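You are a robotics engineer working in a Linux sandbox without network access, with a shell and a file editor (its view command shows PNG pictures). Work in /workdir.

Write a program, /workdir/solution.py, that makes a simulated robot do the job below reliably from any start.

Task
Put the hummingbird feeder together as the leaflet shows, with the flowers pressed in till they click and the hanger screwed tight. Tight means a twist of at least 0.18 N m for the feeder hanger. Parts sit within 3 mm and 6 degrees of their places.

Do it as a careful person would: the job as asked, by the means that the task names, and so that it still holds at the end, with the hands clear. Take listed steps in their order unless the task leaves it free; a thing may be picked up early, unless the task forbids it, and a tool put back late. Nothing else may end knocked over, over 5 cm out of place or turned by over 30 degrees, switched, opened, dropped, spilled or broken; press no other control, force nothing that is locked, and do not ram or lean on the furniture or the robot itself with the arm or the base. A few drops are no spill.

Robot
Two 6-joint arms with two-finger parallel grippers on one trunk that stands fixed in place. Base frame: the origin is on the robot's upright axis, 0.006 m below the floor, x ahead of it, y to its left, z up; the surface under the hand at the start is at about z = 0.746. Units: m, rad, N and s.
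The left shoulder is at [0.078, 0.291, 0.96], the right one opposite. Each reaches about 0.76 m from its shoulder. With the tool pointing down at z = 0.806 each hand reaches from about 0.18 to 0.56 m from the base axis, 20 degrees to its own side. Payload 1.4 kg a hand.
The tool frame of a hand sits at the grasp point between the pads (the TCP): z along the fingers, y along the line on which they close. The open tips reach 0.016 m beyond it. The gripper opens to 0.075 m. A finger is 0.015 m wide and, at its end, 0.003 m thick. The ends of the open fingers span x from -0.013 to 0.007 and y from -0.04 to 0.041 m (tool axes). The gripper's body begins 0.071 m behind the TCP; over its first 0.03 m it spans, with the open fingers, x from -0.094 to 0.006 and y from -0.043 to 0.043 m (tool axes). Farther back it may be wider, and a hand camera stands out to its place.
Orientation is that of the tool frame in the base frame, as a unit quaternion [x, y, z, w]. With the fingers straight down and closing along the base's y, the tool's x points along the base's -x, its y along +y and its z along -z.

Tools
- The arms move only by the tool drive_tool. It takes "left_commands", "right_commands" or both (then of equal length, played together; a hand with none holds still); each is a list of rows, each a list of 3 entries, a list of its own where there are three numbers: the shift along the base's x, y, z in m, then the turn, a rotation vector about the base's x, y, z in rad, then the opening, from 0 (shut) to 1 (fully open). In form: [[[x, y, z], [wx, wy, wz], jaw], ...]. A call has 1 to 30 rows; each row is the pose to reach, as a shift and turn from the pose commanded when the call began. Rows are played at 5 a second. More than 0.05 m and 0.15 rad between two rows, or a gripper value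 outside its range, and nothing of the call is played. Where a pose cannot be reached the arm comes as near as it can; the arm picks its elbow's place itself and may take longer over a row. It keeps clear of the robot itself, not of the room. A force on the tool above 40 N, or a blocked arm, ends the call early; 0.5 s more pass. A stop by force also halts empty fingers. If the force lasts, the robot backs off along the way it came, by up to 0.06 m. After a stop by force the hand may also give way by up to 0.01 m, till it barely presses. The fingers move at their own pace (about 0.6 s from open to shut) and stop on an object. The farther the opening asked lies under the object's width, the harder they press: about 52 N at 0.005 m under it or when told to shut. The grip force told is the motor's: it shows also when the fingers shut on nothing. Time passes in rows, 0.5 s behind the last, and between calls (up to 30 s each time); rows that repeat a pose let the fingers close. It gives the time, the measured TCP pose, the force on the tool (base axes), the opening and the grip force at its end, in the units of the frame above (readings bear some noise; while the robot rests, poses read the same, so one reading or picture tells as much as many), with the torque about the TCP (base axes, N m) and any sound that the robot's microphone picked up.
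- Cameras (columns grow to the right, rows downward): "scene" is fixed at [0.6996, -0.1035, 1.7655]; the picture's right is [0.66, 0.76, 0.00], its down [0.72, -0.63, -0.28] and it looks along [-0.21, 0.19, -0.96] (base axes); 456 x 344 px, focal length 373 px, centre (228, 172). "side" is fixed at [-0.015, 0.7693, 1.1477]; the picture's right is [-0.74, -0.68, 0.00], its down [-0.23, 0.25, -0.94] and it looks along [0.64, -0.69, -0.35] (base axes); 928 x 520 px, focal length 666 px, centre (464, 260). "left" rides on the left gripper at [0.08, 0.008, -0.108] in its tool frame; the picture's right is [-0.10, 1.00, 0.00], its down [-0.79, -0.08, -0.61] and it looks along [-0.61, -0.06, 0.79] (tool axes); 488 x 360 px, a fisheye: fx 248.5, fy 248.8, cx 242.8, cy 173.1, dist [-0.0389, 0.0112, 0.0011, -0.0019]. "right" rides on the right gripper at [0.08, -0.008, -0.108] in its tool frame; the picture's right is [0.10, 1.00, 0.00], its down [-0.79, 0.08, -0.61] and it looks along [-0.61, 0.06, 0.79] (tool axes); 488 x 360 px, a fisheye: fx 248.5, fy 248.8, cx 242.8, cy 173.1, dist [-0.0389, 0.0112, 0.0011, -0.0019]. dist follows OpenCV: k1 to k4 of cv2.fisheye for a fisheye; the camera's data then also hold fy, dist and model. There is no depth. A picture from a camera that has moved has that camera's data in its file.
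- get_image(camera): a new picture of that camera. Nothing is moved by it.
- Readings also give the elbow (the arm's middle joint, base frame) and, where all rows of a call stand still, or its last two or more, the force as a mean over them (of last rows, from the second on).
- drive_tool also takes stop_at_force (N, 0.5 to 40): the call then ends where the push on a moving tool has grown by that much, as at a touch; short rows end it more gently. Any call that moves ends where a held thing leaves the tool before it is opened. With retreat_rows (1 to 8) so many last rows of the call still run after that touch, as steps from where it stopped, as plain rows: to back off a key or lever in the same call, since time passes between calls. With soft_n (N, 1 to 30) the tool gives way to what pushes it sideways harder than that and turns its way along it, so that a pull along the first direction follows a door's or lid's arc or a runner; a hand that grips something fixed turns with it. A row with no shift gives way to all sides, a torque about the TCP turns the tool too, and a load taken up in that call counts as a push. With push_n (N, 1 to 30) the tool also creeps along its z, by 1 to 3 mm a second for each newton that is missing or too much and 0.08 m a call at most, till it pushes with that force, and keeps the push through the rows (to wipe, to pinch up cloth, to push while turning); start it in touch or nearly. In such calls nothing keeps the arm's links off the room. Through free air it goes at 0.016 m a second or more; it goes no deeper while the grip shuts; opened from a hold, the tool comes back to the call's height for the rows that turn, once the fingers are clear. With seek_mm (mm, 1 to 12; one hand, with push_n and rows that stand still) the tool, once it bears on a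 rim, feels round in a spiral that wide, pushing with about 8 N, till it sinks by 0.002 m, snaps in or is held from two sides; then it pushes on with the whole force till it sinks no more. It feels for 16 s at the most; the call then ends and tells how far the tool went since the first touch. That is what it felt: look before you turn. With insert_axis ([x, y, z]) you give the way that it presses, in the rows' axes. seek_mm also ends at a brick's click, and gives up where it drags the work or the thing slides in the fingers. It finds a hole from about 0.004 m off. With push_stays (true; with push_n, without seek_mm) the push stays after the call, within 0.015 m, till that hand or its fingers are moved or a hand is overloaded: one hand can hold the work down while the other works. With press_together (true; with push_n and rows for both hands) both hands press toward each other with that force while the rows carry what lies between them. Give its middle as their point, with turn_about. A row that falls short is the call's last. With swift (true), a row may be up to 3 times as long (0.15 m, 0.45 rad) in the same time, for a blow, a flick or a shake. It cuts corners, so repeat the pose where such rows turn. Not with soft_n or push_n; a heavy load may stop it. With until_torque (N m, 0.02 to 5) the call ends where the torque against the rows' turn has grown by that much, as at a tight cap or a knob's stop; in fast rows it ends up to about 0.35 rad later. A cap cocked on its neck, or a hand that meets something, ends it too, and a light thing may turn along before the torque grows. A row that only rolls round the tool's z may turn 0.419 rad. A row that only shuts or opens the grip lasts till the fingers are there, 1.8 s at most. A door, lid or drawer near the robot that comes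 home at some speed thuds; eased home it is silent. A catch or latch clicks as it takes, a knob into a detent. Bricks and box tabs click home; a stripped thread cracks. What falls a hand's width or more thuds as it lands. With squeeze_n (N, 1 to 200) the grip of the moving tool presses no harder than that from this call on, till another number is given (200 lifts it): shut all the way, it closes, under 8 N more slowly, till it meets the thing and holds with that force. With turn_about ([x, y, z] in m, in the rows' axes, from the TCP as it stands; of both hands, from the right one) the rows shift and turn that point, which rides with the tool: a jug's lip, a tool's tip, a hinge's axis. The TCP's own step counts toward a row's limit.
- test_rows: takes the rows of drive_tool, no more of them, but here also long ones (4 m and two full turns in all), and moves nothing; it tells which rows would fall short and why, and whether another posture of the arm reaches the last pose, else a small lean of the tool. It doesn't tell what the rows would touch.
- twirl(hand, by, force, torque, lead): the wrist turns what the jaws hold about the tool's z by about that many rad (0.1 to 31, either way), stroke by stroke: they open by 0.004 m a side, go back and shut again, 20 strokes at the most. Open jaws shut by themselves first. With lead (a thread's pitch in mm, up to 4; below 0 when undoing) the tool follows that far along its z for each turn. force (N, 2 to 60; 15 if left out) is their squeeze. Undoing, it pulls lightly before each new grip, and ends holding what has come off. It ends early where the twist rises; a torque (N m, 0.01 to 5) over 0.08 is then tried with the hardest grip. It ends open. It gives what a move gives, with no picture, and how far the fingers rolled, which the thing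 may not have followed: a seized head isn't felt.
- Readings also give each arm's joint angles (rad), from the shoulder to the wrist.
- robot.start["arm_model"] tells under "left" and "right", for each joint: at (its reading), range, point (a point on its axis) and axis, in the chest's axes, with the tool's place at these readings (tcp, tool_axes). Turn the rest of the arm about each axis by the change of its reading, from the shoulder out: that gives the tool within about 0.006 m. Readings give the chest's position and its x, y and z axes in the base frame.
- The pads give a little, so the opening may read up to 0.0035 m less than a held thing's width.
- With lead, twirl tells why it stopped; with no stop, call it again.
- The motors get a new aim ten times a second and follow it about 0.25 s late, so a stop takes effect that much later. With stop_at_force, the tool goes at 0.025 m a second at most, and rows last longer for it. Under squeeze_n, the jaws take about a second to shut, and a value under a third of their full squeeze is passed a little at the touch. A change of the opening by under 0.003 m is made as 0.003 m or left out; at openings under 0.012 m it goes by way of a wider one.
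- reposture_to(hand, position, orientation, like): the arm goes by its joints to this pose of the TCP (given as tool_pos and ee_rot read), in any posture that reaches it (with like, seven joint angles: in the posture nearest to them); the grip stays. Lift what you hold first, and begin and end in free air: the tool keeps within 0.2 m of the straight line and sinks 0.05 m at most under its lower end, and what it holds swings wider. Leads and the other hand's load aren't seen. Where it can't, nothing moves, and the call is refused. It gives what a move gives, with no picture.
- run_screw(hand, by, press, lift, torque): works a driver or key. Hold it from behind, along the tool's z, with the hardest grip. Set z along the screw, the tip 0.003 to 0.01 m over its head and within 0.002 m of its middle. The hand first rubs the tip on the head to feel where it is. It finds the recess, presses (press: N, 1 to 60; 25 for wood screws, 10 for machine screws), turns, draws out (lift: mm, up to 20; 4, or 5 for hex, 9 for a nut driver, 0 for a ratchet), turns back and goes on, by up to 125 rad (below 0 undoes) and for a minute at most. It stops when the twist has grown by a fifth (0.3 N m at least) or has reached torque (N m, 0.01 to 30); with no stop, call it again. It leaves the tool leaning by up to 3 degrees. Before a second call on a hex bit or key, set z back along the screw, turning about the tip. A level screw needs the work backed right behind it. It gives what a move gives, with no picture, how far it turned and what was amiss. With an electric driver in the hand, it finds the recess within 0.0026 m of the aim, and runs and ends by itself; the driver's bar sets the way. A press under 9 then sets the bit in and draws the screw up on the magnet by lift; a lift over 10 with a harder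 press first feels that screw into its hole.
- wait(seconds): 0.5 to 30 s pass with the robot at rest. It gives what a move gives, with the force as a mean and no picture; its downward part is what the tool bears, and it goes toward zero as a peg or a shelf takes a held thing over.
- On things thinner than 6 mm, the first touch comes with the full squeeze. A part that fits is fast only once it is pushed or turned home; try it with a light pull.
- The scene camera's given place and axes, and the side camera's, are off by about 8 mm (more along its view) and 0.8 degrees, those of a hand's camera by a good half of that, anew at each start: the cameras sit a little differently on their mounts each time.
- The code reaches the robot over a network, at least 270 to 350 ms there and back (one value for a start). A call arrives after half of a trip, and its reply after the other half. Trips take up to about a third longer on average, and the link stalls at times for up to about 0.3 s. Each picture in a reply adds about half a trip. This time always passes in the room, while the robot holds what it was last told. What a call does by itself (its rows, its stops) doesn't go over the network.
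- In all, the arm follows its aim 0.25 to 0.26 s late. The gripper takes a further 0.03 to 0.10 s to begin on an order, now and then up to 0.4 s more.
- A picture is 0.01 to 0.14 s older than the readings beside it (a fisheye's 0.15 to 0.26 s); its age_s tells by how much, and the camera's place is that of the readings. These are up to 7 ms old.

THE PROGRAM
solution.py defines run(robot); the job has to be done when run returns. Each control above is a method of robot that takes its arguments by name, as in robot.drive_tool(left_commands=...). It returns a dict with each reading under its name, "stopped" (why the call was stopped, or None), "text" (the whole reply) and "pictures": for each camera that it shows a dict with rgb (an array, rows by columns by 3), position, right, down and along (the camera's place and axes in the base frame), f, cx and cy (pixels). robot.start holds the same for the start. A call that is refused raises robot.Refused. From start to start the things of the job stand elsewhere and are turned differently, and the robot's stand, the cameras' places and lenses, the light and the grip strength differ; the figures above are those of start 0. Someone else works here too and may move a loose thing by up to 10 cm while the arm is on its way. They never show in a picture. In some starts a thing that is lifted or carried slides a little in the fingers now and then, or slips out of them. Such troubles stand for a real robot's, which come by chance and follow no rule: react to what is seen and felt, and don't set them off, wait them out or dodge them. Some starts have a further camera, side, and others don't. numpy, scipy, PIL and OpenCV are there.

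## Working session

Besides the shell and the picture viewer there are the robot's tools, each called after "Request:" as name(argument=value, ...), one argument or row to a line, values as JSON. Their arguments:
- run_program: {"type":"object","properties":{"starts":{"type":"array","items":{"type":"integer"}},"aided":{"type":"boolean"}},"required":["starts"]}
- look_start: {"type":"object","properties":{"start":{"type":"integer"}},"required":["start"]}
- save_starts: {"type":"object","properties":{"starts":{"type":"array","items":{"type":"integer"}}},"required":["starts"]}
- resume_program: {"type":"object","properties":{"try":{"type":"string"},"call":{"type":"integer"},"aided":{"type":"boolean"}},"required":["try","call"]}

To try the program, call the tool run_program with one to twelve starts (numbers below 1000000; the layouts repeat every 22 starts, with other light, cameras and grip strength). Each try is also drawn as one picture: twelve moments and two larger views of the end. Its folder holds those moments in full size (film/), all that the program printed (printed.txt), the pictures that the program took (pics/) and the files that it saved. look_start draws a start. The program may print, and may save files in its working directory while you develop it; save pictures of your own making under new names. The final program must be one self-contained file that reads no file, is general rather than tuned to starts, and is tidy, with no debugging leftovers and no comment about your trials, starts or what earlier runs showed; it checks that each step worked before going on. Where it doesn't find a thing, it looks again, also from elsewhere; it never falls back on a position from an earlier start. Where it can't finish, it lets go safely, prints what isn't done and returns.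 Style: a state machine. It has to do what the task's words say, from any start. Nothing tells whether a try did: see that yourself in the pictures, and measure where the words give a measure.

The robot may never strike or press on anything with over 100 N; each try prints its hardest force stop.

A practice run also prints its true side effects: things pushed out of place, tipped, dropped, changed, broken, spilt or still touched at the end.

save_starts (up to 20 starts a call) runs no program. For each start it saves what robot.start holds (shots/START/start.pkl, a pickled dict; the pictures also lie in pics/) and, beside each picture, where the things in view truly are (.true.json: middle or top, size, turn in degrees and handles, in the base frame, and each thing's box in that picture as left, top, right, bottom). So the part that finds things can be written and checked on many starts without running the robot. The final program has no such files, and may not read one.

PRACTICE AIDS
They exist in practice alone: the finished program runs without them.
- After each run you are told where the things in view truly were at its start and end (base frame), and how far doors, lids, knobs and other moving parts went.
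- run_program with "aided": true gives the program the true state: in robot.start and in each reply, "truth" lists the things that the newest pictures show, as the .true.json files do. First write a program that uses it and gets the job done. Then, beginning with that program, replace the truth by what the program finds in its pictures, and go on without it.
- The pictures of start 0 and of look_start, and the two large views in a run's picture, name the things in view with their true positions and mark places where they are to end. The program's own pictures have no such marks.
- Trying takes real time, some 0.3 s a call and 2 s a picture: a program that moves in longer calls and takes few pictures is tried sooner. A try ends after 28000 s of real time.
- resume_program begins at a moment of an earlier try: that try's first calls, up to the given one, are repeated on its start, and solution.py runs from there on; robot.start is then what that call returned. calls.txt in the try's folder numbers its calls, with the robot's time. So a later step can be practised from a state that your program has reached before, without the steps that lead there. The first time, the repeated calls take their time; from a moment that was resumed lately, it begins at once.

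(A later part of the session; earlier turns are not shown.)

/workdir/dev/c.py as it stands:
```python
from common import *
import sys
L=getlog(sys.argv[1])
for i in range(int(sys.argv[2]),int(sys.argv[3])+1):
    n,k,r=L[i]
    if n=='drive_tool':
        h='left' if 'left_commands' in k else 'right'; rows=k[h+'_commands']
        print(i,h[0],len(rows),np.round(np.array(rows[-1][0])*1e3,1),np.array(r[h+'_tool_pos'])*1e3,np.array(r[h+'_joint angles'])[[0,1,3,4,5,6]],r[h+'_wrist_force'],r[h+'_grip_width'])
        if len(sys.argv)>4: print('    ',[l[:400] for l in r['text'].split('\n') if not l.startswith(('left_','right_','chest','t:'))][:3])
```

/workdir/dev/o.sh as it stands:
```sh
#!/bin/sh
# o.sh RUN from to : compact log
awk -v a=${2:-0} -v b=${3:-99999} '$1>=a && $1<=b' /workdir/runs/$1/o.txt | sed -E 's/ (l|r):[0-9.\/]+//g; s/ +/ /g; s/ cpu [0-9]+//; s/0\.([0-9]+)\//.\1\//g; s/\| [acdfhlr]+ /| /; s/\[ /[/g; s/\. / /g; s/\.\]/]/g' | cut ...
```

```bash
cd /workdir && cat src/g_plan.py
```

```text
# ---------------------------------------------------------------------------
# Planning grasps and regrasps
#
# In a proper grasp the fingers close on a level line across a part's axis.  Pitch and tilt
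# are angles about that line, so the grasp keeps their difference, its lean.
# ---------------------------------------------------------------------------
# Where a part is held: how high on its axis, how wide it is there, and that point's tool x and z.
Grip = namedtuple("Grip", "height width ahead depth")


def grips_in_mm(table):
    return {shape: Grip(*np.multiply(grip, MM)) for shape, grip in table.items()}


GRIPS = grips_in_mm({DISH: (66, 10, 0, 9), COVER: (24, 31, 0, 7), FLOWER: (21.5, 24, 0, 9.5),
                     GUARD: (12, 48, 0, 10), HANGER: (11.5, 28, 0, 8)})
FOOT_GRIPS = grips_in_mm({FLOWER: (12.3, 24, -4, 6.5), GUARD: (4, 48, -2, 7)})        # from the underside
STUD_GRIP = Grip(77.5 * MM, 5 * MM, 2 * MM, 11.5 * MM)
# Tilts (degrees) at which a part may be let go over the table, and the tilts it then settles at.
RELEASES = {DISH: {0: 0}, COVER: {0: 0}, FLOWER: {0: 0, 75: 75, 90: 75, 100: 75},
            GUARD: {0: 0, 10: 0, 25: 0, 90: 90, 100: 90}, HANGER: {0: 0, 15: 0, 20: 0, 25: 0, 100: 100}}
YAWS = np.arange(-180, 180, 15) * DEG
PITCHES = np.arange(-40, 61, 5) * DEG
REGRASP_COST = 4.0
HOVER = 0.05


class Hold(namedtuple("Hold", "point yaw pitch tilt grip roll cost arm gap", defaults=(0.0, 0.0, None, 0.0))):
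    """A way to hold a part: the point between the fingers, the tool's angles and the part's tilt."""

    @property
    def tool(self):
        axes = tool_axes(self.yaw, self.pitch, self.roll)
        return pose(self.point - axes @ [self.grip.ahead, 0, self.grip.depth], axes)

    @property
    def opening(self):
        return self.grip.width + self.gap

    @property
    def grasp(self):
        return self.arm, round((self.pitch - self.tilt) / (5 * DEG)) % 72

    def dearer(self, cost):
        return self._replace(cost=self.cost + cost)


def tilt_along(at, yaw):
    """A part's tilt, positive where its foot points along the yaw."""
    return np.arctan2(-at[0, 2] * np.cos(yaw) - at[1, 2] * np.sin(yaw), at[2, 2])


def over(value, limit, scale):
    return (np.maximum(value - limit, 0) / scale)**2


class Planner:
    """Finds the cheapest chain of grasps that brings one part to where it is wanted."""

    def __init__(self, world, part):
        self.world, self.part, self.shape = world, part, part.shape
        self.tight, self.roomy = Relief(world, 2.5 * MM, part), Relief(world, 8 * MM, part)
        rod_covered = self.shape is DISH and any(guard.holder for guard in world.all(GUARD))
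        self.grip = STUD_GRIP if rod_covered else GRIPS[self.shape]
        self.next = {}           # grasp -> (cost to the end, hold in which it is let go, whether that is the goal)

    def hold(self, at, yaw, pitch):
        tilt = tilt_along(at, yaw)
        from_foot = self.shape in FOOT_GRIPS and abs(wrap(pitch - tilt)) > 100 * DEG
        grip = FOOT_GRIPS[self.shape] if from_foot else self.grip
        return Hold(at[:3, 3] + at[:3, 2] * grip.height, yaw, pitch, tilt, grip)

    def holds(self, at, yaws=YAWS, pitches=PITCHES):
        """The ways in which the arms can hold the part at this pose."""
        return self.rate([self.hold(at, yaw, pitch) for yaw in yaws for pitch in pitches])

    def rate(self, holds):
        """Keeps the holds that are within reach and clear, each with its arm, finger gap and cost."""
        tools = np.reshape([hold.tool for hold in holds], (-1, 4, 4))
        rooms, elbows = {}, {}
        for arm in self.world.arms.values():
            joints, room = arm.posture(np.array([tools, pose(EZ * HOVER) @ tools]))
            rooms[arm], elbows[arm] = np.minimum(room[0], room[1] + 0.04), joints[..., 2].min(0)
        some = np.flatnonzero(np.maximum(*rooms.values()) > 0.01)
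        crowding, gaps = np.full(len(holds), np.inf), np.zeros(len(holds))
        for cost, relief, gap in ((0, self.roomy, 20 * MM), (1, self.tight, 16 * MM), (2.5, self.tight, 9 * MM)):
            clear = relief.clearance(tools[some], gripper_at(GRIPS[self.shape].width + gap).points) > 1.5 * MM
            crowding[some[clear]], gaps[some[clear]], some = cost, gap, some[~clear]
        rated = []
        for arm, room in rooms.items():
            for i in np.flatnonzero((room > 0.01) & (crowding < np.inf)):
                hold, bearing = holds[i], arm.kinematics.bearing(holds[i].point)
                if arm.keeps_apart(tools[i]):
                    cost = (crowding[i] + 0.1 / (room[i] + 0.04) + 0.25 * wrap(hold.yaw - bearing)**2
                            + ((hold.pitch - 8 * DEG) / (45 * DEG))**4 + over(0.9, elbows[arm][i], 0.25)
                            + 1.5 * sum(norm((tools[i] - tool) * [1, 1, 1, 10]) < 0.5 for tool in self.part.failures))
                    rated.append(hold._replace(arm=arm, gap=gaps[i]).dearer(cost))
        return rated

    @cached_property
    def spots(self):
        """Some free places on the table, each the roomiest of its neighbourhood."""
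        places = self.world.table_places()
        room = self.tight.room(places)
        worth = (np.minimum(room, self.shape.extent + 0.07) - 0.2 * np.abs(self.world.reach(places) - 0.35)
                 - 0.06 * norm(places - self.world.middle(self.world.one(DISH))[:2], axis=1))
        worth[room < self.shape.radius + (0.06 if self.shape is HANGER else 0.02)] = -1
        spots = []
        while len(spots) < 10 and worth.max() > -1:
            spots.append(places[worth.argmax()])
            worth[norm(places - spots[-1], axis=1) < 0.09] = -1
        return spots

    def offer(self, hold, cost, final):
        if cost < self.next.get(hold.grasp, (np.inf,))[0]:
            self.next[hold.grasp] = cost, hold, final

    def cost_from(self, hold):
        return hold.cost + self.next.get(hold.grasp, (np.inf,))[0]

    def add_goals(self, holds):
        for hold in holds:
            self.offer(hold, hold.cost, True)

    def add_regrasps(self):
        """Adds the ways that put the part down on the table and take it up again."""
        releases = {sign * a: sign * b for a, b in RELEASES[self.shape].items() for sign in (1, -1)}
        stops = []
        for tilt, rest in releases.items():
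            at = self.shape.resting((0, 0), self.world.table + 3 * MM * (tilt != rest), tilt * DEG, -np.pi / 2)
            holds = [self.hold(at, 0, pitch) for pitch in PITCHES]
            for hold in self.rate([hold._replace(point=np.array([*spot, hold.point[2]]), yaw=yaw)
                                   for spot in self.spots for yaw in YAWS for hold in holds]):
                heading = round(hold.yaw / DEG + 180 * (rest < 0)) % 360 if rest else None
                stops.append((hold, (*hold.point[:2], heading), abs(tilt - rest)))
        for _ in range(3):
            onward = {}
            for hold, place, fall in stops:
                if not fall:
                    onward[place] = min(onward.get(place, np.inf), self.cost_from(hold))
            for hold, place, fall in stops:
                self.offer(hold, hold.cost + REGRASP_COST + (fall / 15)**2 + onward.get(place, np.inf), False)

    def best_pick(self):
        """The best proper grasp of the part where it lies, or None."""
        at = self.world.pose(self.part)
        heading = np.arctan2(at[1, 2], at[0, 2])
        holds = self.holds(at, YAWS if abs(at[2, 2]) > 0.98 else [heading, heading + np.pi])
        if min(map(self.cost_from, holds), default=0) > REGRASP_COST + 1:
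            self.add_regrasps()
        return min((hold for hold in holds if self.cost_from(hold) < np.inf), key=self.cost_from, default=None)

    def best_release(self, held):
        """For a part in the hand: the hold in which to let it go, or None, and whether that is the goal."""
        if self.cost_from(held._replace(cost=0)) > REGRASP_COST + 1:
            self.add_regrasps()
        return self.next.get(held.grasp, (0, None, False))[1:]

    def pinches(self):
        """All the ways to get the part between the fingers, proper or not, the cheapest first."""
        world, at, grip = self.world, self.world.pose(self.part), GRIPS[self.shape]
        grip = grip._replace(height={FLOWER: 15 * MM, GUARD: 8 * MM, HANGER: 9 * MM}.get(self.shape, grip.height))
        centre = apply(at, EZ * grip.height)
        bearing = min(world.arms.values(), key=lambda arm: arm.kinematics.distance(centre)).kinematics.bearing(centre)
        rolls = {FLOWER: (0, 20, 28, 36, 44), GUARD: (0, 8, 15)}.get(self.shape, (0,))
        angles = {*product(range(-180, 180, 15), range(-40, 60, 10), [0]),
                  *product((0, -8, 8, -20, 20), [20, 35, 45, *range(50, 70, 2)], {*rolls, *np.negative(rolls)})}
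        holds = self.rate([
            Hold(centre + EZ * rise * MM, bearing + swing * DEG, pitch * DEG, 0,
                 grip._replace(depth=grip.depth + short * MM), roll * DEG, rise / 4 + short / 2 + (roll / 40)**2)
            for (swing, pitch, roll), rise, short in product(angles, (0, 2, 4), (0, 3))])
        for hold in sorted(holds, key=lambda hold: hold.cost):
            fingers = apply(inv(at) @ hold.tool, gripper_at(hold.opening - 4 * MM).points)
            if all(hull.distance(fingers).min() > 0 for hull in self.shape.screens):
                yield hold

    def best_drop(self, pick, height, within):
        """The hold that sets a part down on a free place as it was picked, held so high over the table."""
        kinematics, places = pick.arm.kinematics, self.world.table_places()[::3]
        reach, way = kinematics.distance(places), norm(places - self.world.middle(self.part)[:2], axis=1)
        room = np.minimum(self.tight.room(places) - self.shape.extent * (2 if self.shape is HANGER else 1), 0.07)
        cost = over(reach, 0.4, 0.1) + over(0.3, reach, 0.05) - room / 0.02 + way / 0.2
        drops = self.rate([
            pick._replace(point=np.r_[places[i], self.world.table + height], cost=cost[i],
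                          yaw=kinematics.bearing(places[i]) + swing * DEG)
            for i in sorted(np.flatnonzero((room > 0.01) & (reach < within)), key=cost.item)[:400]
            for swing in (0, -40, 40)])
        return min((drop for drop in drops if drop.arm is pick.arm), key=lambda hold: hold.cost, default=None)

    def best_haul(self):
        """For a part beyond a proper grasp: a pinch with which it can be brought to a better place."""
        at = self.world.pose(self.part)
        foot = apply(at, self.shape.points)[:, 2].min()
        for pick in islice(self.pinches(), 10):
            if self.best_drop(pick, pick.point[2] - foot, max(self.world.reach(pick.point) - 0.05, 0.45)):
                return pick
        return None
```

```bash
cd /workdir/dev && ./o.sh 018_start2 180 257 | grep -v push; python3 c.py 018_start2 250 268 | cut -c1-200
```

```text
181 look l74 d65 c91 r77 F88 f77 f79 h78 | [314 -88 777] t2 e[-2 2 2] T0
181 == CHOOSE flower t 326
182 scout scene l81 r88 d76 c91 a94 | miss [314 -89 777] t2 e[-2 1 2] T0
182 == APPROACH flower t 326
184 adopt? flower 0.89 [749 -132 754] 0
184 adopt? flower 0.80 [754 -61 751] 0
184 scout right l69 F89 f81 | miss [751 -132 753] t0 e[7 3 1] T0
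184 pinch flower r [754 -135 755] y13 p54 t0 r0 g20 c4.8
184 == APPROACH flower t 333
186 scout right l70 F90 f84 | miss [746 -133 753] t0 e[2 2 1] T0
186 pick flower r [751 -132 763] y15 p55 t0 r0 g20 c2.5
186 == GRASP flower t 342
189 look l69 F80 f82 | [746 -133 753] t0 e[2 2 1] T0
191 look l65 F81 f68 | [746 -133 753] t0 e[2 2 1] T0
193 shut [22.1] 53.6
195 look l75 F75 f83 | [745 -133 778] t1 e[2 1 1] T1
195 == CARRY flower t 357
195 goal r [400 220 763] y60 p55 t-0 r0 g20 c1.3 SET_DOWN
195 == SET_DOWN flower t 357
197 scout right F74 | miss [402 218 782] t1 e[1 5 2] T1
202 scout right F90 | miss [400 222 753] t0 e[-0 5 1] T0
202 == CHOOSE flower t 374
203 scout scene l82 r88 d83 c98 a93 | miss [400 222 753] t0 e[-0 5 1] T0
203 == APPROACH flower t 374
207 scout left d72 c78 r94 F88 f85 f84 a93 | miss [399 219 753] t0 e[-1 2 1] T0
207 pick flower l [400 222 763] y-15 p20 t0 r0 g20 c0.1
207 == GRASP flower t 388
209 look d68 c76 r93 F85 f78 f78 a90 | [399 219 753] t0 e[-1 2 1] T0
214 look d73 c76 r90 F90 f64 a86 | [399 219 753] t0 e[-1 2 1] T0
217 look d74 c82 r90 F89 f69 a88 | [399 219 753] t0 e[-1 2 1] T0
219 shut [22.1] 50.7
221 look d70 c75 r93 F77 f82 f79 a85 | [400 221 783] t2 e[-0 2 2] T0
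221 == CARRY flower t 409
221 goal l [293 -40 786] y-45 p20 t0 r0 g20 c0.1 INSERT
221 == INSERT flower t 409
223 adopt? dish 0.69 [337 -49 782] 0
223 scout left d66 l74 c80 r75 F74 f89 f90 a92 | miss [298 -41 815] t1 e[-0 1 2] T2
225 look d63 l75 c80 r77 F74 f89 f86 a0! | [295 -39 794] t0 e[-1 2 2] T2
228 look d62 l76 c82 r80 F77 f89 f86 a0! | [293 -39 791] t0 e[-1 1 2] T2
233 == VERIFY flower t 430
234 look d64 l74 c83 r75 F86 f53! f66! f57! a43! | [294 -42 775] t2 e[1 0 -1] T0
234 == PRESS flower t 430
242 look d70 c85 r87 F89! f84 f72 | [294 -39 775] t2 e[1 3 0] T0
242 == VERIFY flower t 444
243 look d71 c84 r84 F87! f84 f72 | [294 -39 776] t2 e[1 3 1] T0
246 adopt? dish 0.63 [336 -49 782] 0
246 scout right l74 d68 c90 r84 f87 F73 f79 | miss [294 -38 774] t1 e[1 4 -1] T0
246 == CHOOSE flower t 456
247 scout scene l81 r87 d81 c97 a90 | miss [294 -38 774] t1 e[1 4 -1] T0
247 == APPROACH flower t 456
249 scout right l61 F91 | miss [748 -66 753] t0 e[2 2 1] T0
249 pinch flower r [748 -66 760] y27 p56 t0 r-28 g20 c6.7
249 == GRASP flower t 462
252 look l65 F88 | [747 -66 753] t0 e[1 2 1] T0
257 look l70 F75 | [746 -67 753] t0 e[0 1 1] T0
250 r 12 [  2.1  -8.8 -35.2] [740.7 -70.5 790.9] [ 0.319  1.463  0.506  0.15   1.417 -0.518] [2.8, 1.5, 0.0] 0.0441
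251 r 2 [0.6 1.1 4.6] [743.1 -69.5 798.2] [ 0.319  1.464  0.483  0.159  1.419 -0.517] [2.0, 1.2, -1.0] 0.0441
253 r 6 [  1.2  -0.9 -15.7] [745.8 -69.4 788.1] [ 0.318  1.504  0.447  0.141  1.408 -0.52 ] [1.3, -0.4, 0.1] 0.0441
254 r 2 [-0.9  0.3 -1.1] [745.5 -68.4 786.4] [ 0.319  1.511  0.442  0.143  1.408 -0.522] [2.7, 0.3, -1.5] 0.0441
255 r 2 [-0.6  2.3  1. ] [745.4 -68.3 786.4] [ 0.319  1.52   0.421  0.159  1.41  -0.522] [-0.3, 0.4, -0.1] 0.0441
256 r 2 [0.1 0.4 1.1] [743.4 -68.2 782.1] [ 0.319  1.518  0.435  0.154  1.41  -0.522] [-0.6, -1.5, 1.3] 0.0441
258 r 2 [ 0.5 -0.9  9.2] [742.4 -70.6 786.9] [ 0.316  1.471  0.515  0.117  1.407 -0.52 ] [2.4, 1.7, -1.6] 0.0441
259 r 2 [-0.1 -2.  -1.9] [741.8 -71.9 786.1] [ 0.314  1.461  0.536  0.105  1.407 -0.52 ] [-0.4, -0.3, 0.6] 0.0441
260 r 2 [-0.5  0.4 -1.3] [741.1 -71.7 784.5] [ 0.316  1.457  0.552  0.094  1.407 -0.518] [0.6, 0.4, -0.4] 0.0441
261 r 2 [-1.9  4.2 -1.4] [740.7 -69.4 784.7] [ 0.319  1.457  0.552  0.091  1.408 -0.518] [0.2, 0.6, -0.8] 0.0441
263 r 8 [ 4.6 10.  10.2] [745.8 -59.7 799. ] [ 0.332  1.593  0.222  0.278  1.419 -0.518] [-0.3, -0.3, 1.1] 0.0441
264 r 4 [-0.9  0.1 -3.8] [744.2 -57.  798.4] [ 0.337  1.555  0.302  0.237  1.419 -0.524] [0.1, 0.5, 0.2] 0.0441
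265 r 4 [-0.4 -0.5 -1.4] [744.  -57.2 794.4] [ 0.337  1.553  0.319  0.223  1.417 -0.525] [-0.8, -0.2, 0.5] 0.0441
266 r 4 [-0.4 -0.5 -1.4] [744.2 -57.2 795.5] [ 0.337  1.564  0.297  0.236  1.419 -0.525] [-1.2, -0.3, 0.4] 0.0441
268 r 4 [-0.4 -0.5 -1.4] [743.5 -58.6 792.3] [ 0.333  1.578  0.272  0.253  1.415 -0.52 ] [0.3, 0.5, 0.9] 0.0441
```

```bash
cd /workdir && cat src/e_world.py src/f_relief.py
```

```text
# ---------------------------------------------------------------------------
# What is known about the arms, the cameras and the parts (one Kalman filter)
# ---------------------------------------------------------------------------
PLATFORM = Hull(box((-75, 172), (-442, 442), (795, 863)))       # the arms stand on it


def lever(offset):
    """Carries a step (shift, turn) from one point to another that lies at the offset."""
    out = np.eye(6)
    out[:3, 3:] = -skew(offset)
    return out


def spread_of(shift, turn, axes=np.eye(3)):
    """Covariance of a step from deviations in mm and degrees along the given axes."""
    both = np.kron(np.eye(2), axes) * np.r_[np.multiply(shift, MM), np.multiply(turn, DEG)]
    return both @ both.T


def slack_of(shape, sight):
    """How far a fit may be off; most along the line of sight, where only the shape's size tells."""
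    depth = 0.6 * norm(sight) / shape.extent * min(1, 0.03 / shape.extent)
    return spread_of(shape.slack + EZ * depth, [shape.slack * MM / shape.extent / DEG] * 3, rot(turn_onto(EZ, sight)))


def hidden_by(solids, eye, points):
    """Which points lie behind any of the solids, given as (change into their frame, hulls, margin)."""
    hidden = np.zeros(len(points), bool)
    for into, hulls, margin in solids:
        a, b = apply(into, eye), apply(into, points)
        for hull in hulls:
            hidden |= hull.hides(a, b, margin)
    return hidden


def spins(shape, at, count):
    """Poses turned evenly about the shape's axis, till its look repeats."""
    if not shape.fold:
        return [at]
    return [at @ pose(axes=rot(EZ * 2 * np.pi * i / count / shape.fold)) for i in range(count)]


class Arm:
    """One arm's readings, and the model of how its true pose differs from them."""

    # Joint offsets, base shift and lean, sag, play in the joints, camera mount, and
    # steps of the tool that grow as the elbow straightens beyond each of the knees.
    MEAN = np.r_[0, 8, 8, 0, 0, 0,   0, 0, -2, 0, -21,   0.5, 0, 8,   [0] * 30] * 1e-3
    PLAY = np.array([1.2, 0.6, 0.7, 1.5, 2.0, 2.5]) * 1e-3
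    KNEES = np.array([0.95, 0.77, 0.62])
    DEVIATION = np.r_[12, 15, 15, 50, 50, 50,   10, 4, 4, 4, 12,   0.5, 1, 5,   PLAY * 1e3,
                      5, 4, 5, 6, 6, 6,   np.kron([0.2, 1, 0.7], [12, 45, 15, 70, 25, 100])] * 1e-3
    OFFSET, BASE, SAG, LOOSE, MOUNT, STRETCH = (
        slice(a, b) for a, b in ((0, 6), (6, 11), (11, 14), (14, 20), (20, 26), (26, 44)))

    def __init__(self, name, start, index):
        self.name, self.index = name, index
        self.kinematics = Kinematics(start, name)
        self.side = np.sign(self.kinematics.base[1])
        self.errors = self.MEAN.copy()
        self.joints, self.backlash = np.array(start[name + "_joint angles"])[Kinematics.USED], 0.0
        self.read(start)
        self.given_mount = inv(self.reading) @ Picture(name, start["pictures"][name]).given

    def read(self, reply):
        """Takes in new readings and returns how far each joint has turned."""
        name = self.name
        self.reading = pose(reply[name + "_tool_pos"], Rotation.from_quat(reply[name + "_ee_rot"]).as_matrix())
        self.width = reply[name + "_grip_width"]
        self.force = np.array(reply.get(name + "_mean force", reply[name + "_wrist_force"]))
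        self.moment = np.array(reply[name + "_moment"])
        turn = np.array(reply[name + "_joint angles"])[Kinematics.USED] - self.joints
        self.joints = self.joints + turn
        self.backlash = np.clip(self.backlash - turn[0], -0.002, 0.002)
        return turn

    @property
    def mount(self):
        return moved(self.given_mount, self.errors[self.MOUNT])

    @property
    def stand(self):
        """The error in the place of the arm's base."""
        base = self.errors[self.BASE]
        return moved(turned(np.eye(4), np.r_[base[3:], 0], self.kinematics.base), base[:3])

    def model(self, reading, joints):
        """The true tool pose for these readings, and its change with each error term."""
        tool, points, axes = self.kinematics.chain(joints)
        weights = [(1, 15, points[1:3].mean(0)), (2, 10, points[2:4].mean(0)), (3, 4.5, points[4]),
                   (4, 4, apply(tool, [-0.044, 0, -0.16])), (5, 7, apply(tool, [-0.04, 0, -0.09]))]
        load = sum(-w * cross(axes, at - points)[:, 2] * (np.arange(6) <= j) for j, w, at in weights)
        sag = load[:, None] * np.array([[0, 1, 0, 0, 0, 0], [0, 0, 1, 0, 0, 0], [0, 0, 0, 1, 1, 1]]).T
        hang = np.tanh(load / 0.05) * [0, 0, 0, 0.0022, 0.0017, 0.003] + self.backlash * np.eye(6)[0]
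        e = self.errors
        true_joints = joints + e[self.OFFSET] + sag @ e[self.SAG] + e[self.LOOSE] + hang
        true = self.stand @ self.kinematics.chain(true_joints)[0] @ inv(tool) @ reading
        by_joint = self.kinematics.jacobian(true_joints)
        by_base = lever(true[:3, 3] - self.kinematics.base)[:, :5]
        by_stretch = np.kron(np.maximum(self.KNEES - joints[2], 0), np.kron(np.eye(2), rot(axes[0] * joints[0])))
        return (moved(true, by_stretch @ e[self.STRETCH]),
                np.hstack([by_joint, by_base, by_joint @ sag, by_joint, np.zeros((6, 6)), by_stretch]))

    @property
    def tool(self):
        return self.model(self.reading, self.joints)[0]

    def reading_for(self, tool):
        """The reading at which the tool truly has this pose."""
        reading = tool @ inv(self.tool) @ self.reading
        for _ in range(3):
            reading = tool @ inv(self.model(reading, self.kinematics.solve(reading)[0])[0]) @ reading
        return reading

    def joints_for(self, tool):
        return self.kinematics.solve(self.reading_for(tool))[0]

    def posture(self, tools):
        """Rough joint readings for true tool poses, and the least room to any limit."""
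        return self.kinematics.solve(inv(self.stand) @ tools, self.errors[self.OFFSET])

    def keeps_apart(self, tool):
        """Whether the arm would stay clear of the trunk and of the other, parked arm."""
        wrist, parked = apply(tool, self.kinematics.wrist), self.kinematics.base * [1, -1, 1] + EX * 0.17
        return self.kinematics.bearing(wrist) * self.side > -68 * DEG and norm((wrist - parked)[:2]) > 0.19

    @lru_cache(maxsize=8)
    def links(self, joints):
        """Solids round the upper arm, the forearm, the wrist link and its motor."""
        tool, p, axes = self.kinematics.chain(joints + self.errors[self.OFFSET])
        p, wrist = apply(self.stand, p), apply(self.stand @ tool, self.kinematics.wrist)
        motor = wrist + 1.9 * (p[4] - wrist)
        return [Hull(bar(*link)) for link in ((p[1], p[2], 48), (p[2], p[3], 45), (p[3], wrist, 42), (wrist, motor, 34))]


class Part:
    """A thing; its pose is relative to its holder: the table (None), an arm or another part."""

    def __init__(self, shape, at, index):
        self.shape, self.local, self.index = shape, at, index
        self.holder = None
        self.spin_known = False
        self.done = False            # it is home on the feeder
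        self.clicked = False
        self.presses = 0
        self.failures = []           # the tool poses with which the work on it has gone wrong

    def rides_on(self, holder):
        return self.holder is holder or (isinstance(self.holder, Part) and self.holder.rides_on(holder))


class World:
    """Estimates the arms' and cameras' errors, the table's height and the parts' poses."""

    def __init__(self, start):
        self.covariance = np.zeros((0, 0))
        self.arms = {hand: Arm(hand, start, self.grow(Arm.DEVIATION)) for hand in HANDS}
        self.stands = {name: (np.zeros(6), self.grow([0.012] * 3 + [0.012] * 3))
                       for name in start["pictures"] if name not in HANDS}
        self.table, self.table_index = 0.74, self.grow([0.012])
        self.parts = []
        self.slots = [self.grow([0] * 6) for _ in range(18)]
        self.fallen = set()          # kinds of part that may have come to lie in any way

    def grow(self, deviations):
        count = len(self.covariance)
        self.covariance = np.pad(self.covariance, (0, len(deviations)))
        self.covariance[count:, count:] = np.diag(np.square(deviations))
        return np.arange(count, len(self.covariance))

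    def blank(self, rows=6):
        return np.zeros((rows, len(self.covariance)))

    def read(self, reply):
        for arm in self.arms.values():
            keep, index = np.exp(-np.abs(arm.read(reply)) / 0.05 - 0.1), arm.index[Arm.LOOSE]
            arm.errors[Arm.LOOSE] *= keep
            self.covariance[index] *= keep[:, None]
            self.covariance[:, index] *= keep
            self.covariance[index, index] += (1 - keep**2) * Arm.PLAY**2

    def frame(self, thing):
        """The pose of an arm's tool or of a part, and its change with the filter's state."""
        change = self.blank()
        if thing is None:
            return np.eye(4), change
        if isinstance(thing, Arm):
            at, change[:, thing.index] = thing.model(thing.reading, thing.joints)
            return at, change
        return self.carried(thing.holder, thing.local, thing.index)

    def carried(self, holder, local, index):
        base, change = self.frame(holder)
        change = lever(base[:3, :3] @ local[:3, 3]) @ change
        change[:, index] += np.kron(np.eye(2), base[:3, :3])
        return base @ local, change

    def pose(self, thing):
        return self.frame(thing)[0]

    def middle(self, part):
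        return apply(self.pose(part), part.shape.middle)

    def aim(self, picture):
        """Gives the picture its camera's true pose; returns that pose's change with the state."""
        if picture.name in self.arms:
            arm = self.arms[picture.name]
            picture.pose, change = self.carried(arm, arm.mount, arm.index[Arm.MOUNT])
        else:
            error, index = self.stands[picture.name]
            picture.pose, change = moved(picture.given, error), self.blank()
            change[:, index] = np.eye(6)
        return change

    def learn(self, rows, information, pull):
        """Kalman update from evidence, in information form, about rows @ state."""
        shared = self.covariance @ rows.T
        gain = shared @ np.linalg.inv(np.eye(len(rows)) + information @ rows @ shared)
        step = gain @ pull
        self.covariance -= gain @ information @ shared.T
        self.covariance = (self.covariance + self.covariance.T) / 2
        self.table += step[self.table_index[0]]
        for arm in self.arms.values():
            arm.errors += step[arm.index]
        for error, index in self.stands.values():
            error += step[index]
        for part in self.parts:
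            part.local = moved(part.local, step[part.index])

    def assume(self, rows, misses, deviations):
        weights = 1 / np.square(deviations)
        self.learn(np.atleast_2d(rows), np.diag(weights), weights * misses)

    def reset(self, part, holder, local, spread):
        """Forgets all about a part's pose and starts again from this one."""
        part.holder, part.local = holder, local
        self.covariance[part.index] = 0
        self.covariance[:, part.index] = 0
        self.covariance[np.ix_(part.index, part.index)] = spread

    def loosen(self, part, spread):
        """Allows for an unknown step (base axes, about its middle) of the part on its holder."""
        into = (np.kron(np.eye(2), self.pose(part.holder)[:3, :3].T)
                @ lever(self.pose(part)[:3, 3] - self.middle(part)))
        self.covariance[np.ix_(part.index, part.index)] += into @ spread @ into.T

    def all(self, shape):
        return [part for part in self.parts if part.shape is shape]

    def one(self, shape):
        return next(iter(self.all(shape)), None)

    def missing(self):
        return [shape for shape in COUNTS if len(self.all(shape)) < COUNTS[shape]]

    def add(self, shape):
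        free = [slot for slot in self.slots if all(slot is not part.index for part in self.parts)]
        self.parts.append(Part(shape, np.eye(4), free[0] if free else self.grow([0] * 6)))
        return self.parts[-1]

    def remove(self, lost):
        self.parts = [part for part in self.parts if part is not lost and not part.rides_on(lost)]

    def reach(self, places):
        """How far places are from the nearer arm."""
        return np.min([arm.kinematics.distance(places) for arm in self.arms.values()], 0)

    def seats(self, shape):
        """The free places on the feeder for this kind of part: (holder, point in the holder's frame)."""
        dish, cover = self.one(DISH), self.one(COVER)
        if shape is FLOWER:
            seats = [(cover, port + EZ * SEATS[shape]) for port in PORTS] if cover and cover.done else []
        else:
            seats = [(dish, EZ * SEATS[shape])] if dish else []
        return [(holder, point) for holder, point in seats
                if not any(part.holder is holder and norm(part.local[:3, 3] - point) < 0.02 for part in self.all(shape))]

    def put_in(self, part, seat, doubt):
        """Starts again from a seat on the feeder, with a height that is known to so many mm."""
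        self.reset(part, seat[0], pose(seat[1]), spread_of([0.5, 0.5, doubt], [doubt, doubt, 10]))
        part.spin_known = False

    def bench(self):
        """The bench's frame: at the rack, with x along it and y away from the robot."""
        at = self.pose(self.one(RACK))
        away = np.arctan2(at[1, 3], at[0, 3])
        heading = away + wrap(np.arctan2(at[1, 1], at[0, 1]) - away, np.pi)
        return pose(at[:3, 3], rot(EZ * (heading - np.pi / 2)))

    def on_bench(self, places, inset):
        bench = self.bench()
        local = (places[..., :2] - bench[:2, 3]) @ bench[:2, :2]
        return ((local > BENCH_TOP[0] + inset) & (local < BENCH_TOP[1] - inset)).all(-1)

    def table_places(self):
        """A grid of places within reach and well inside the bench's edges."""
        places = np.mgrid[-0.2:0.8:0.01, -1:1:0.01].reshape(2, -1).T
        return places[self.on_bench(places, 0.1) & (self.reach(places) < 0.65)]

    def walls(self):
        """A point on each wall and the way into it; without the rack, the robot keeps to its own width."""
        if self.all(RACK):
            return [(apply(self.bench(), EX * WALL), self.bench()[:3, 0])]
        return [(side * EY * PLATFORM.corners[:, 1].max(), side * EY) for side in (1, -1)]

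    def put_down(self, part, at, doubt):
        """Starts again from a pose that is known to so many mm."""
        self.reset(part, None, at, spread_of([doubt] * 3, [10] * 3))
        part.spin_known = part.shape in (RACK, LEAFLET) or (part.shape is HANGER and tilt_of(at) > 1)
        if self.rests(part):
            self.settle(part)
        else:
            self.assume(self.frame(part)[1][2], 0.0, [6 * MM])

    def rests(self, part):
        """Whether the part lies on the table alone, and leans on nothing else."""
        at, shape = self.pose(part), part.shape
        doubt = np.sqrt(self.covariance[self.table_index[0], self.table_index[0]])
        return (apply(at, shape.points)[:, 2].min() < self.table + 5 * MM + 2 * doubt
                and abs(shape.rest_near(at) - tilt_of(at)) < (4 if shape is COVER else 6) * DEG)

    def settle(self, part):
        """Uses that the part rests on the table."""
        for _ in range(2):
            at, change = self.frame(part)
            tilt = part.shape.rest_near(at)
            up = EZ * np.cos(tilt) + unit(at[2, :3] * [part.shape is not HANGER, 1, 0]) * np.sin(tilt)
            rows, misses = change[3:5], turn_onto(at[:3, :3] @ up, EZ)[:2]
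            if np.sin(tilt) > 0.1 and part.shape is not HANGER:      # free to roll
                hinge = unit(cross(EZ, at[:3, 2]))[None, :2]
                rows, misses = hinge @ rows, hinge @ misses
            self.assume(rows, misses, np.full(len(rows), 0.015 if np.sin(tilt) > 0.1 else 0.001))
            at, change = self.frame(part)
            change[2, self.table_index] -= 1
            self.assume(change[2], self.table - (part.shape.points @ up).min() - at[2, 3], [0.3 * MM])

    def attach(self, part, holder):
        """From now on the part moves with this holder."""
        at, change = self.frame(part)
        base, base_change = self.frame(holder)
        transfer = np.eye(len(self.covariance))
        transfer[part.index] = (np.kron(np.eye(2), base[:3, :3].T)
                                @ (change - lever(at[:3, 3] - base[:3, 3]) @ base_change))
        self.covariance = transfer @ self.covariance @ transfer.T
        part.holder, part.local = holder, inv(base) @ at

    def solids(self, without):
        return [(inv(self.pose(part)), part.shape.screens, 0.5 * MM) for part in self.parts if part not in without]

    def screen(self, picture, subjects):
        """A test of which points the robot and the other things hide from the camera."""
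        solids = self.solids(subjects) + [(np.eye(4), [PLATFORM], 0)]
        for arm in self.arms.values():
            own, into = arm.name == picture.name, inv(arm.tool)
            if arm not in subjects:
                held = any(part.holder is arm for part in self.parts if part in subjects)
                gripper = gripper_at(arm.width + (6 * MM if held else 0))
                solids.append((into, gripper.hulls[:-2] if own else gripper.hulls, (1 if own else 2) * MM))
            if not own:
                solids.append((np.eye(4), arm.links(tuple(arm.joints.round(2))), 0))
        return partial(hidden_by, solids, picture.pose[:3, 3])

    def relative(self, picture, thing, middle):
        """A thing's pose, and how its place before the camera changes with the state."""
        camera = self.aim(picture)
        at, change = self.frame(thing)
        middle = apply(at, middle)
        return at, lever(middle - at[:3, 3]) @ change - lever(middle - picture.pose[:3, 3]) @ camera

    def match(self, picture, part, extra=0.0):
        """Fits a part to the picture, without learning from it yet."""
        shape = part.shape
        at, rows = self.relative(picture, part, shape.middle)
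        spread = rows @ self.covariance @ rows.T + 0.3 * slack_of(shape, (at - picture.pose)[:3, 3]) + extra
        hidden = self.screen(picture, [part])
        count = 1 if part.spin_known else {DISH: 12, COVER: 8}.get(shape, 4)
        return Fit.best([Fit(picture, shape, at, spread, hidden) for at in spins(shape, at, count)], 4)

    def accept(self, part, fit):
        part.local = inv(self.pose(part.holder)) @ fit.start
        _, rows = self.relative(fit.picture, part, part.shape.middle)
        slack = slack_of(part.shape, (fit.pose - fit.picture.pose)[:3, 3])
        trust = np.linalg.inv(np.eye(6) + fit.information @ slack)
        self.learn(rows, trust @ fit.information, trust @ fit.pull)
        self.aim(fit.picture)
        if not part.spin_known:
            part.spin_known = len(fit.trace) > 35 and fit.share > 0.5 and fit.picture.name in HANDS
            self.loosen(part, spread_of([0] * 3, [0, 0, 3 if part.spin_known else 8], self.pose(part)[:3, :3]))

    def see_fingers(self, picture):
        """Finds the camera's place on the gripper from the outline of the fingers."""
        arm = self.arms[picture.name]
        at, rows = self.relative(picture, arm, Gripper.middle)
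        fit = Fit(picture, gripper_at(arm.width), at, rows @ self.covariance @ rows.T, self.screen(picture, [arm]))
        if fit.finish().support > 0.6 and fit.surprise < 30:
            self.learn(rows, fit.information, fit.pull)

    def size(self, picture, part):
        """The part's radius in pixels."""
        return part.shape.radius / norm(self.middle(part) - picture.pose[:3, 3]) * picture.focal[0]

    def follow_flowers(self, picture, cover):
        """Turns the cover to where the picture shows the flowers that hide its ports."""
        angles, at = np.arange(180) * 2 * DEG, self.pose(cover)
        heads = np.zeros(len(angles), bool)
        for flower in (part for part in self.parts if part.holder is cover):
            heads |= np.abs(wrap(angles - np.arctan2(flower.local[1, 3], flower.local[0, 3]))) < 14 * DEG
        if not heads.any() or unit((picture.pose - at)[:3, 3])[2] < 0.5:
            return
        ring = apply(at, circle(45, 19, len(angles)))
        px = picture.pixels(ring)
        seen = picture.shows(px) & ~self.screen(picture, self.all(FLOWER))(ring)
        yellow = seen * (2 * sample(picture.mask[YELLOW], px) - 1)
        worth = np.array([yellow @ np.roll(heads, i) for i in range(len(angles))]) - 2 * np.abs(wrap(angles))
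        if worth[0] < -3 and worth.max() > 7:
            cover.local = cover.local @ pose(axes=rot(EZ * angles[worth.argmax()]))
            self.loosen(cover, spread_of([0] * 3, [0, 0, 3]))
            for flower in (part for part in self.parts if part.holder is cover):
                flower.spin_known = False

    def see(self, picture):
        """Learns from every part that the picture shows where it is expected; returns the fits."""
        fits = {}
        for part in sorted(self.parts, key=lambda part: -self.size(picture, part)):
            if part.shape is COVER:
                self.follow_flowers(picture, part)
            if self.size(picture, part) > 7:
                fit = fits[part] = self.match(picture, part)
                if fit.good:
                    self.accept(part, fit)
        return fits


# ---------------------------------------------------------------------------
# Free room over the table
# ---------------------------------------------------------------------------
class Relief:
    """Height map of all that is in the way; every outline has a sloping margin."""

    CELL, CORNER, CELLS, SLOPE = 2 * MM, np.array([-0.6, -1.2]), (900, 1200), 6

    def __init__(self, world, margin, *without):
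        self.table, self.margin = world.table, margin
        self.heights = np.full(self.CELLS, world.table, np.float32)
        for point, inward in world.walls():
            xs, ys = (np.float32((self.CORNER[i] + np.arange(self.CELLS[i]) * self.CELL - point[i]) * inward[i])
                      for i in (0, 1))
            np.maximum(self.heights, 100 * (xs[:, None] + ys + 0.022 + margin) + world.table, out=self.heights)
        self.add(PLATFORM.corners, slope=100)
        for arm in world.arms.values():
            self.add(circle(55, 1000, 12, arm.kinematics.base / MM))
        for part in world.parts:
            if part not in without and not any(map(part.rides_on, [*without, *world.arms.values()])):
                for corners in part.shape.solids:
                    self.add(apply(world.pose(part), corners), 40 if part.shape is LEAFLET else self.SLOPE)

    def cell(self, xy):
        return np.clip(np.rint((xy - self.CORNER) / self.CELL).astype(int), 0, np.array(self.CELLS) - 1)

    def add(self, corners, slope=SLOPE):
        """Adds a convex solid and all that lies under it."""
        hull = Hull(np.vstack([corners, corners * [1, 1, 0]]))
        roofs, walls = hull.planes[hull.planes[:, 2] > 0.3], hull.planes[np.abs(hull.planes[:, 2]) < 1e-4]
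        top = corners[:, 2].max()
        wide = self.margin + max(top - self.table, 0) / slope
        low, high = self.cell(corners[:, :2].min(0) - wide), self.cell(corners[:, :2].max(0) + wide) + 1
        xy = np.moveaxis(np.mgrid[low[0]:high[0], low[1]:high[1]], 0, -1) * self.CELL + self.CORNER
        roof = (-(xy @ roofs[:, :2].T + roofs[:, 3] - self.margin) / roofs[:, 2]).min(-1, initial=top)
        outside = np.maximum((xy @ walls[:, :2].T + walls[:, 3]).max(-1) - self.margin, 0)
        patch = self.heights[low[0]:high[0], low[1]:high[1]]
        patch[:] = np.maximum(patch, roof - slope * outside)

    def room(self, places):
        """How far each place is from the nearest thing."""
        cells = self.cell(places)
        free = (self.heights < self.table + 1 * MM).astype(np.uint8)
        return cv2.distanceTransform(free, cv2.DIST_L2, 5)[cells[:, 0], cells[:, 1]] * self.CELL

    def clearance(self, poses, points):
        """The least height of the points over the relief, for each of (N, 4, 4) poses."""
        points = points @ poses[:, :3, :3].transpose(0, 2, 1) + poses[:, None, :3, 3]
        cells = self.cell(points[..., :2])
        return (points[..., 2] - self.heights[cells[..., 0], cells[..., 1]]).min(1)
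```

```bash
cd /workdir && sed -n 60,176p src/a_geometry.py; cat dev/ed.py
```

```text
def apply(t, points):
    return np.asarray(points, float) @ t[:3, :3].T + t[:3, 3]


def moved(t, step):
    """The pose shifted by step[:3] and, if given, turned about its origin by step[3:]."""
    step = np.asarray(step, float)
    return pose(t[:3, 3] + step[:3], rot(step[3:]) @ t[:3, :3] if len(step) > 3 else t[:3, :3])


def step_to(a, b):
    """The step for which moved(a, step) is b."""
    return np.r_[b[:3, 3] - a[:3, 3], rotvec(b[:3, :3] @ a[:3, :3].T)]


def turned(t, turn, centre):
    """The pose turned about a point."""
    r = rot(turn)
    return pose(centre - r @ centre, r) @ t


def turn_onto(a, b):
    """Shortest rotation vector that takes direction a to direction b."""
    a, b = unit(a), unit(b)
    axis = cross(a, b)
    if norm(axis) < 1e-9 and a @ b < 0:
        return np.pi * unit(cross(a, EX if abs(a[0]) < 0.9 else EY))
    return unit(axis) * np.arctan2(norm(axis), a @ b)


def angle_between(a, b):
    return norm(turn_onto(a, b))


def tilt_of(t):
    return np.arccos(np.clip(t[2, 2], -1, 1))


def wrap(angle, period=2 * np.pi):
    return (angle + period / 2) % period - period / 2


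@lru_cache(maxsize=4096)
def tool_axes(yaw, pitch, roll=0.0):
    """Fingers down, tipped forward by pitch (the camera goes under), heading along yaw."""
    return rot(EZ * yaw) @ rot(-EY * pitch) @ np.diag([-1.0, 1.0, -1.0]) @ rot(EZ * roll)


# ---------------------------------------------------------------------------
# Arm kinematics
# ---------------------------------------------------------------------------
class Kinematics:
    """Forward and closed-form inverse kinematics of one arm."""

    USED = [0, 1, 3, 4, 5, 6]
    ZERO = np.array([0, 0, np.pi / 2, 0, np.pi / 2, 0])    # upper arm up, the rest straight ahead

    def __init__(self, start, hand):
        model = start["arm_model"][hand]
        chest = np.array(start["chest position"], float)
        self.range = np.array(model["range"])[self.USED]
        self.zero = np.array(model["at"])[self.USED]
        self.points = np.array(model["point"])[self.USED] + chest
        self.axes = unit(np.array(model["axis"])[self.USED])
        axes = Rotation.from_matrix(np.array(model["tool_axes"]).T).as_matrix()
        self.tool = pose(np.array(model["tcp"]) + chest, axes)
        tool, points, axes = self.chain(self.ZERO)
        self.zero, self.points, self.axes = self.ZERO, points, np.round(axes)
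        self.tool = pose(tool[:3, 3], np.round(tool[:3, :3]))
        self.base = points[0]
        self.wrist = apply(inv(self.tool), [points[4, 0], points[3, 1], points[3, 2]])

    def chain(self, q):
        """The tool's pose, and a point on and the direction of each joint's axis."""
        r, t = np.eye(3), np.zeros(3)
        points, axes = np.empty((6, 3)), np.empty((6, 3))
        for i in range(6):
            points[i], axes[i] = r @ self.points[i] + t, r @ self.axes[i]
            r = r @ rot(self.axes[i] * (q[i] - self.zero[i]))
            t = points[i] - r @ self.points[i]
        return pose(t, r) @ self.tool, points, axes

    def jacobian(self, q):
        tool, points, axes = self.chain(q)
        return np.vstack([cross(axes, tool[:3, 3] - points).T, axes.T])

    def solve(self, tools, offsets=0.0):
        """Joint angles for (..., 4, 4) tool poses, and the least room (rad) to any limit."""
        p = self.points
        x, z = tools[..., :3, 0], tools[..., :3, 2]
        wrist = tools[..., :3, 3] + tools[..., :3, :3] @ self.wrist - [p[0, 0], p[0, 1], p[1, 2]]
        yaw = np.arctan2(wrist[..., 1], wrist[..., 0])
        ahead = np.stack([np.cos(yaw), np.sin(yaw), 0 * yaw], -1)
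        aside = np.stack([-np.sin(yaw), np.cos(yaw), 0 * yaw], -1)
        pitch = np.arctan2(-z[..., 2], (z * ahead).sum(-1))
        swing = np.arcsin(np.clip((z * aside).sum(-1), -1, 1))
        under = -ahead * np.sin(pitch)[..., None] - EZ * np.cos(pitch)[..., None]
        roll = np.arctan2((cross(under, x) * z).sum(-1), (under * x).sum(-1))
        link = p[4, 0] - p[3, 0]
        r = np.hypot(wrist[..., 0], wrist[..., 1]) - (p[1, 0] - p[0, 0]) - link * np.cos(pitch)
        h = wrist[..., 2] + link * np.sin(pitch)
        upper, fore, span = norm(p[2] - p[1]), norm(p[3] - p[2]), np.hypot(r, h)
        bend = np.arccos(np.clip((span**2 - upper**2 - fore**2) / (2 * upper * fore), -1, 1))
        lean = np.arctan2(r, h) - np.arctan2(fore * np.sin(bend), upper + fore * np.cos(bend))
        elbow = bend - np.arctan2(p[3, 0] - p[2, 0], p[3, 2] - p[2, 2])
        q = np.stack([yaw, lean, elbow, pitch - lean - elbow, swing, roll], -1)
        q = q * self.axes.sum(1) + self.ZERO - offsets
        room = np.minimum(q - self.range[:, 0], self.range[:, 1] - q).min(-1)
        return q, np.minimum(room, bend - 0.2 - 10 * np.maximum(span - upper - fore, 0))

    def bearing(self, point):
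        return np.arctan2(point[1] - self.base[1], point[0] - self.base[0])

    def distance(self, point):
        return norm(np.asarray(point)[..., :2] - self.base[:2], axis=-1)


def sub(f,a,b):
    f='/workdir/src/'+f; s=open(f).read(); assert s.count(a)==1,(f,a,s.count(a)); open(f,'w').write(s.replace(a,b))
def between(f,a,b,new):
    f='/workdir/src/'+f; s=open(f).read(); assert s.count(a)==1,(f,a,s.count(a)); i=s.index(a); j=s.index(b,i) if b else len(s); open(f,'w').write(s[:i]+new+s[j:])
```

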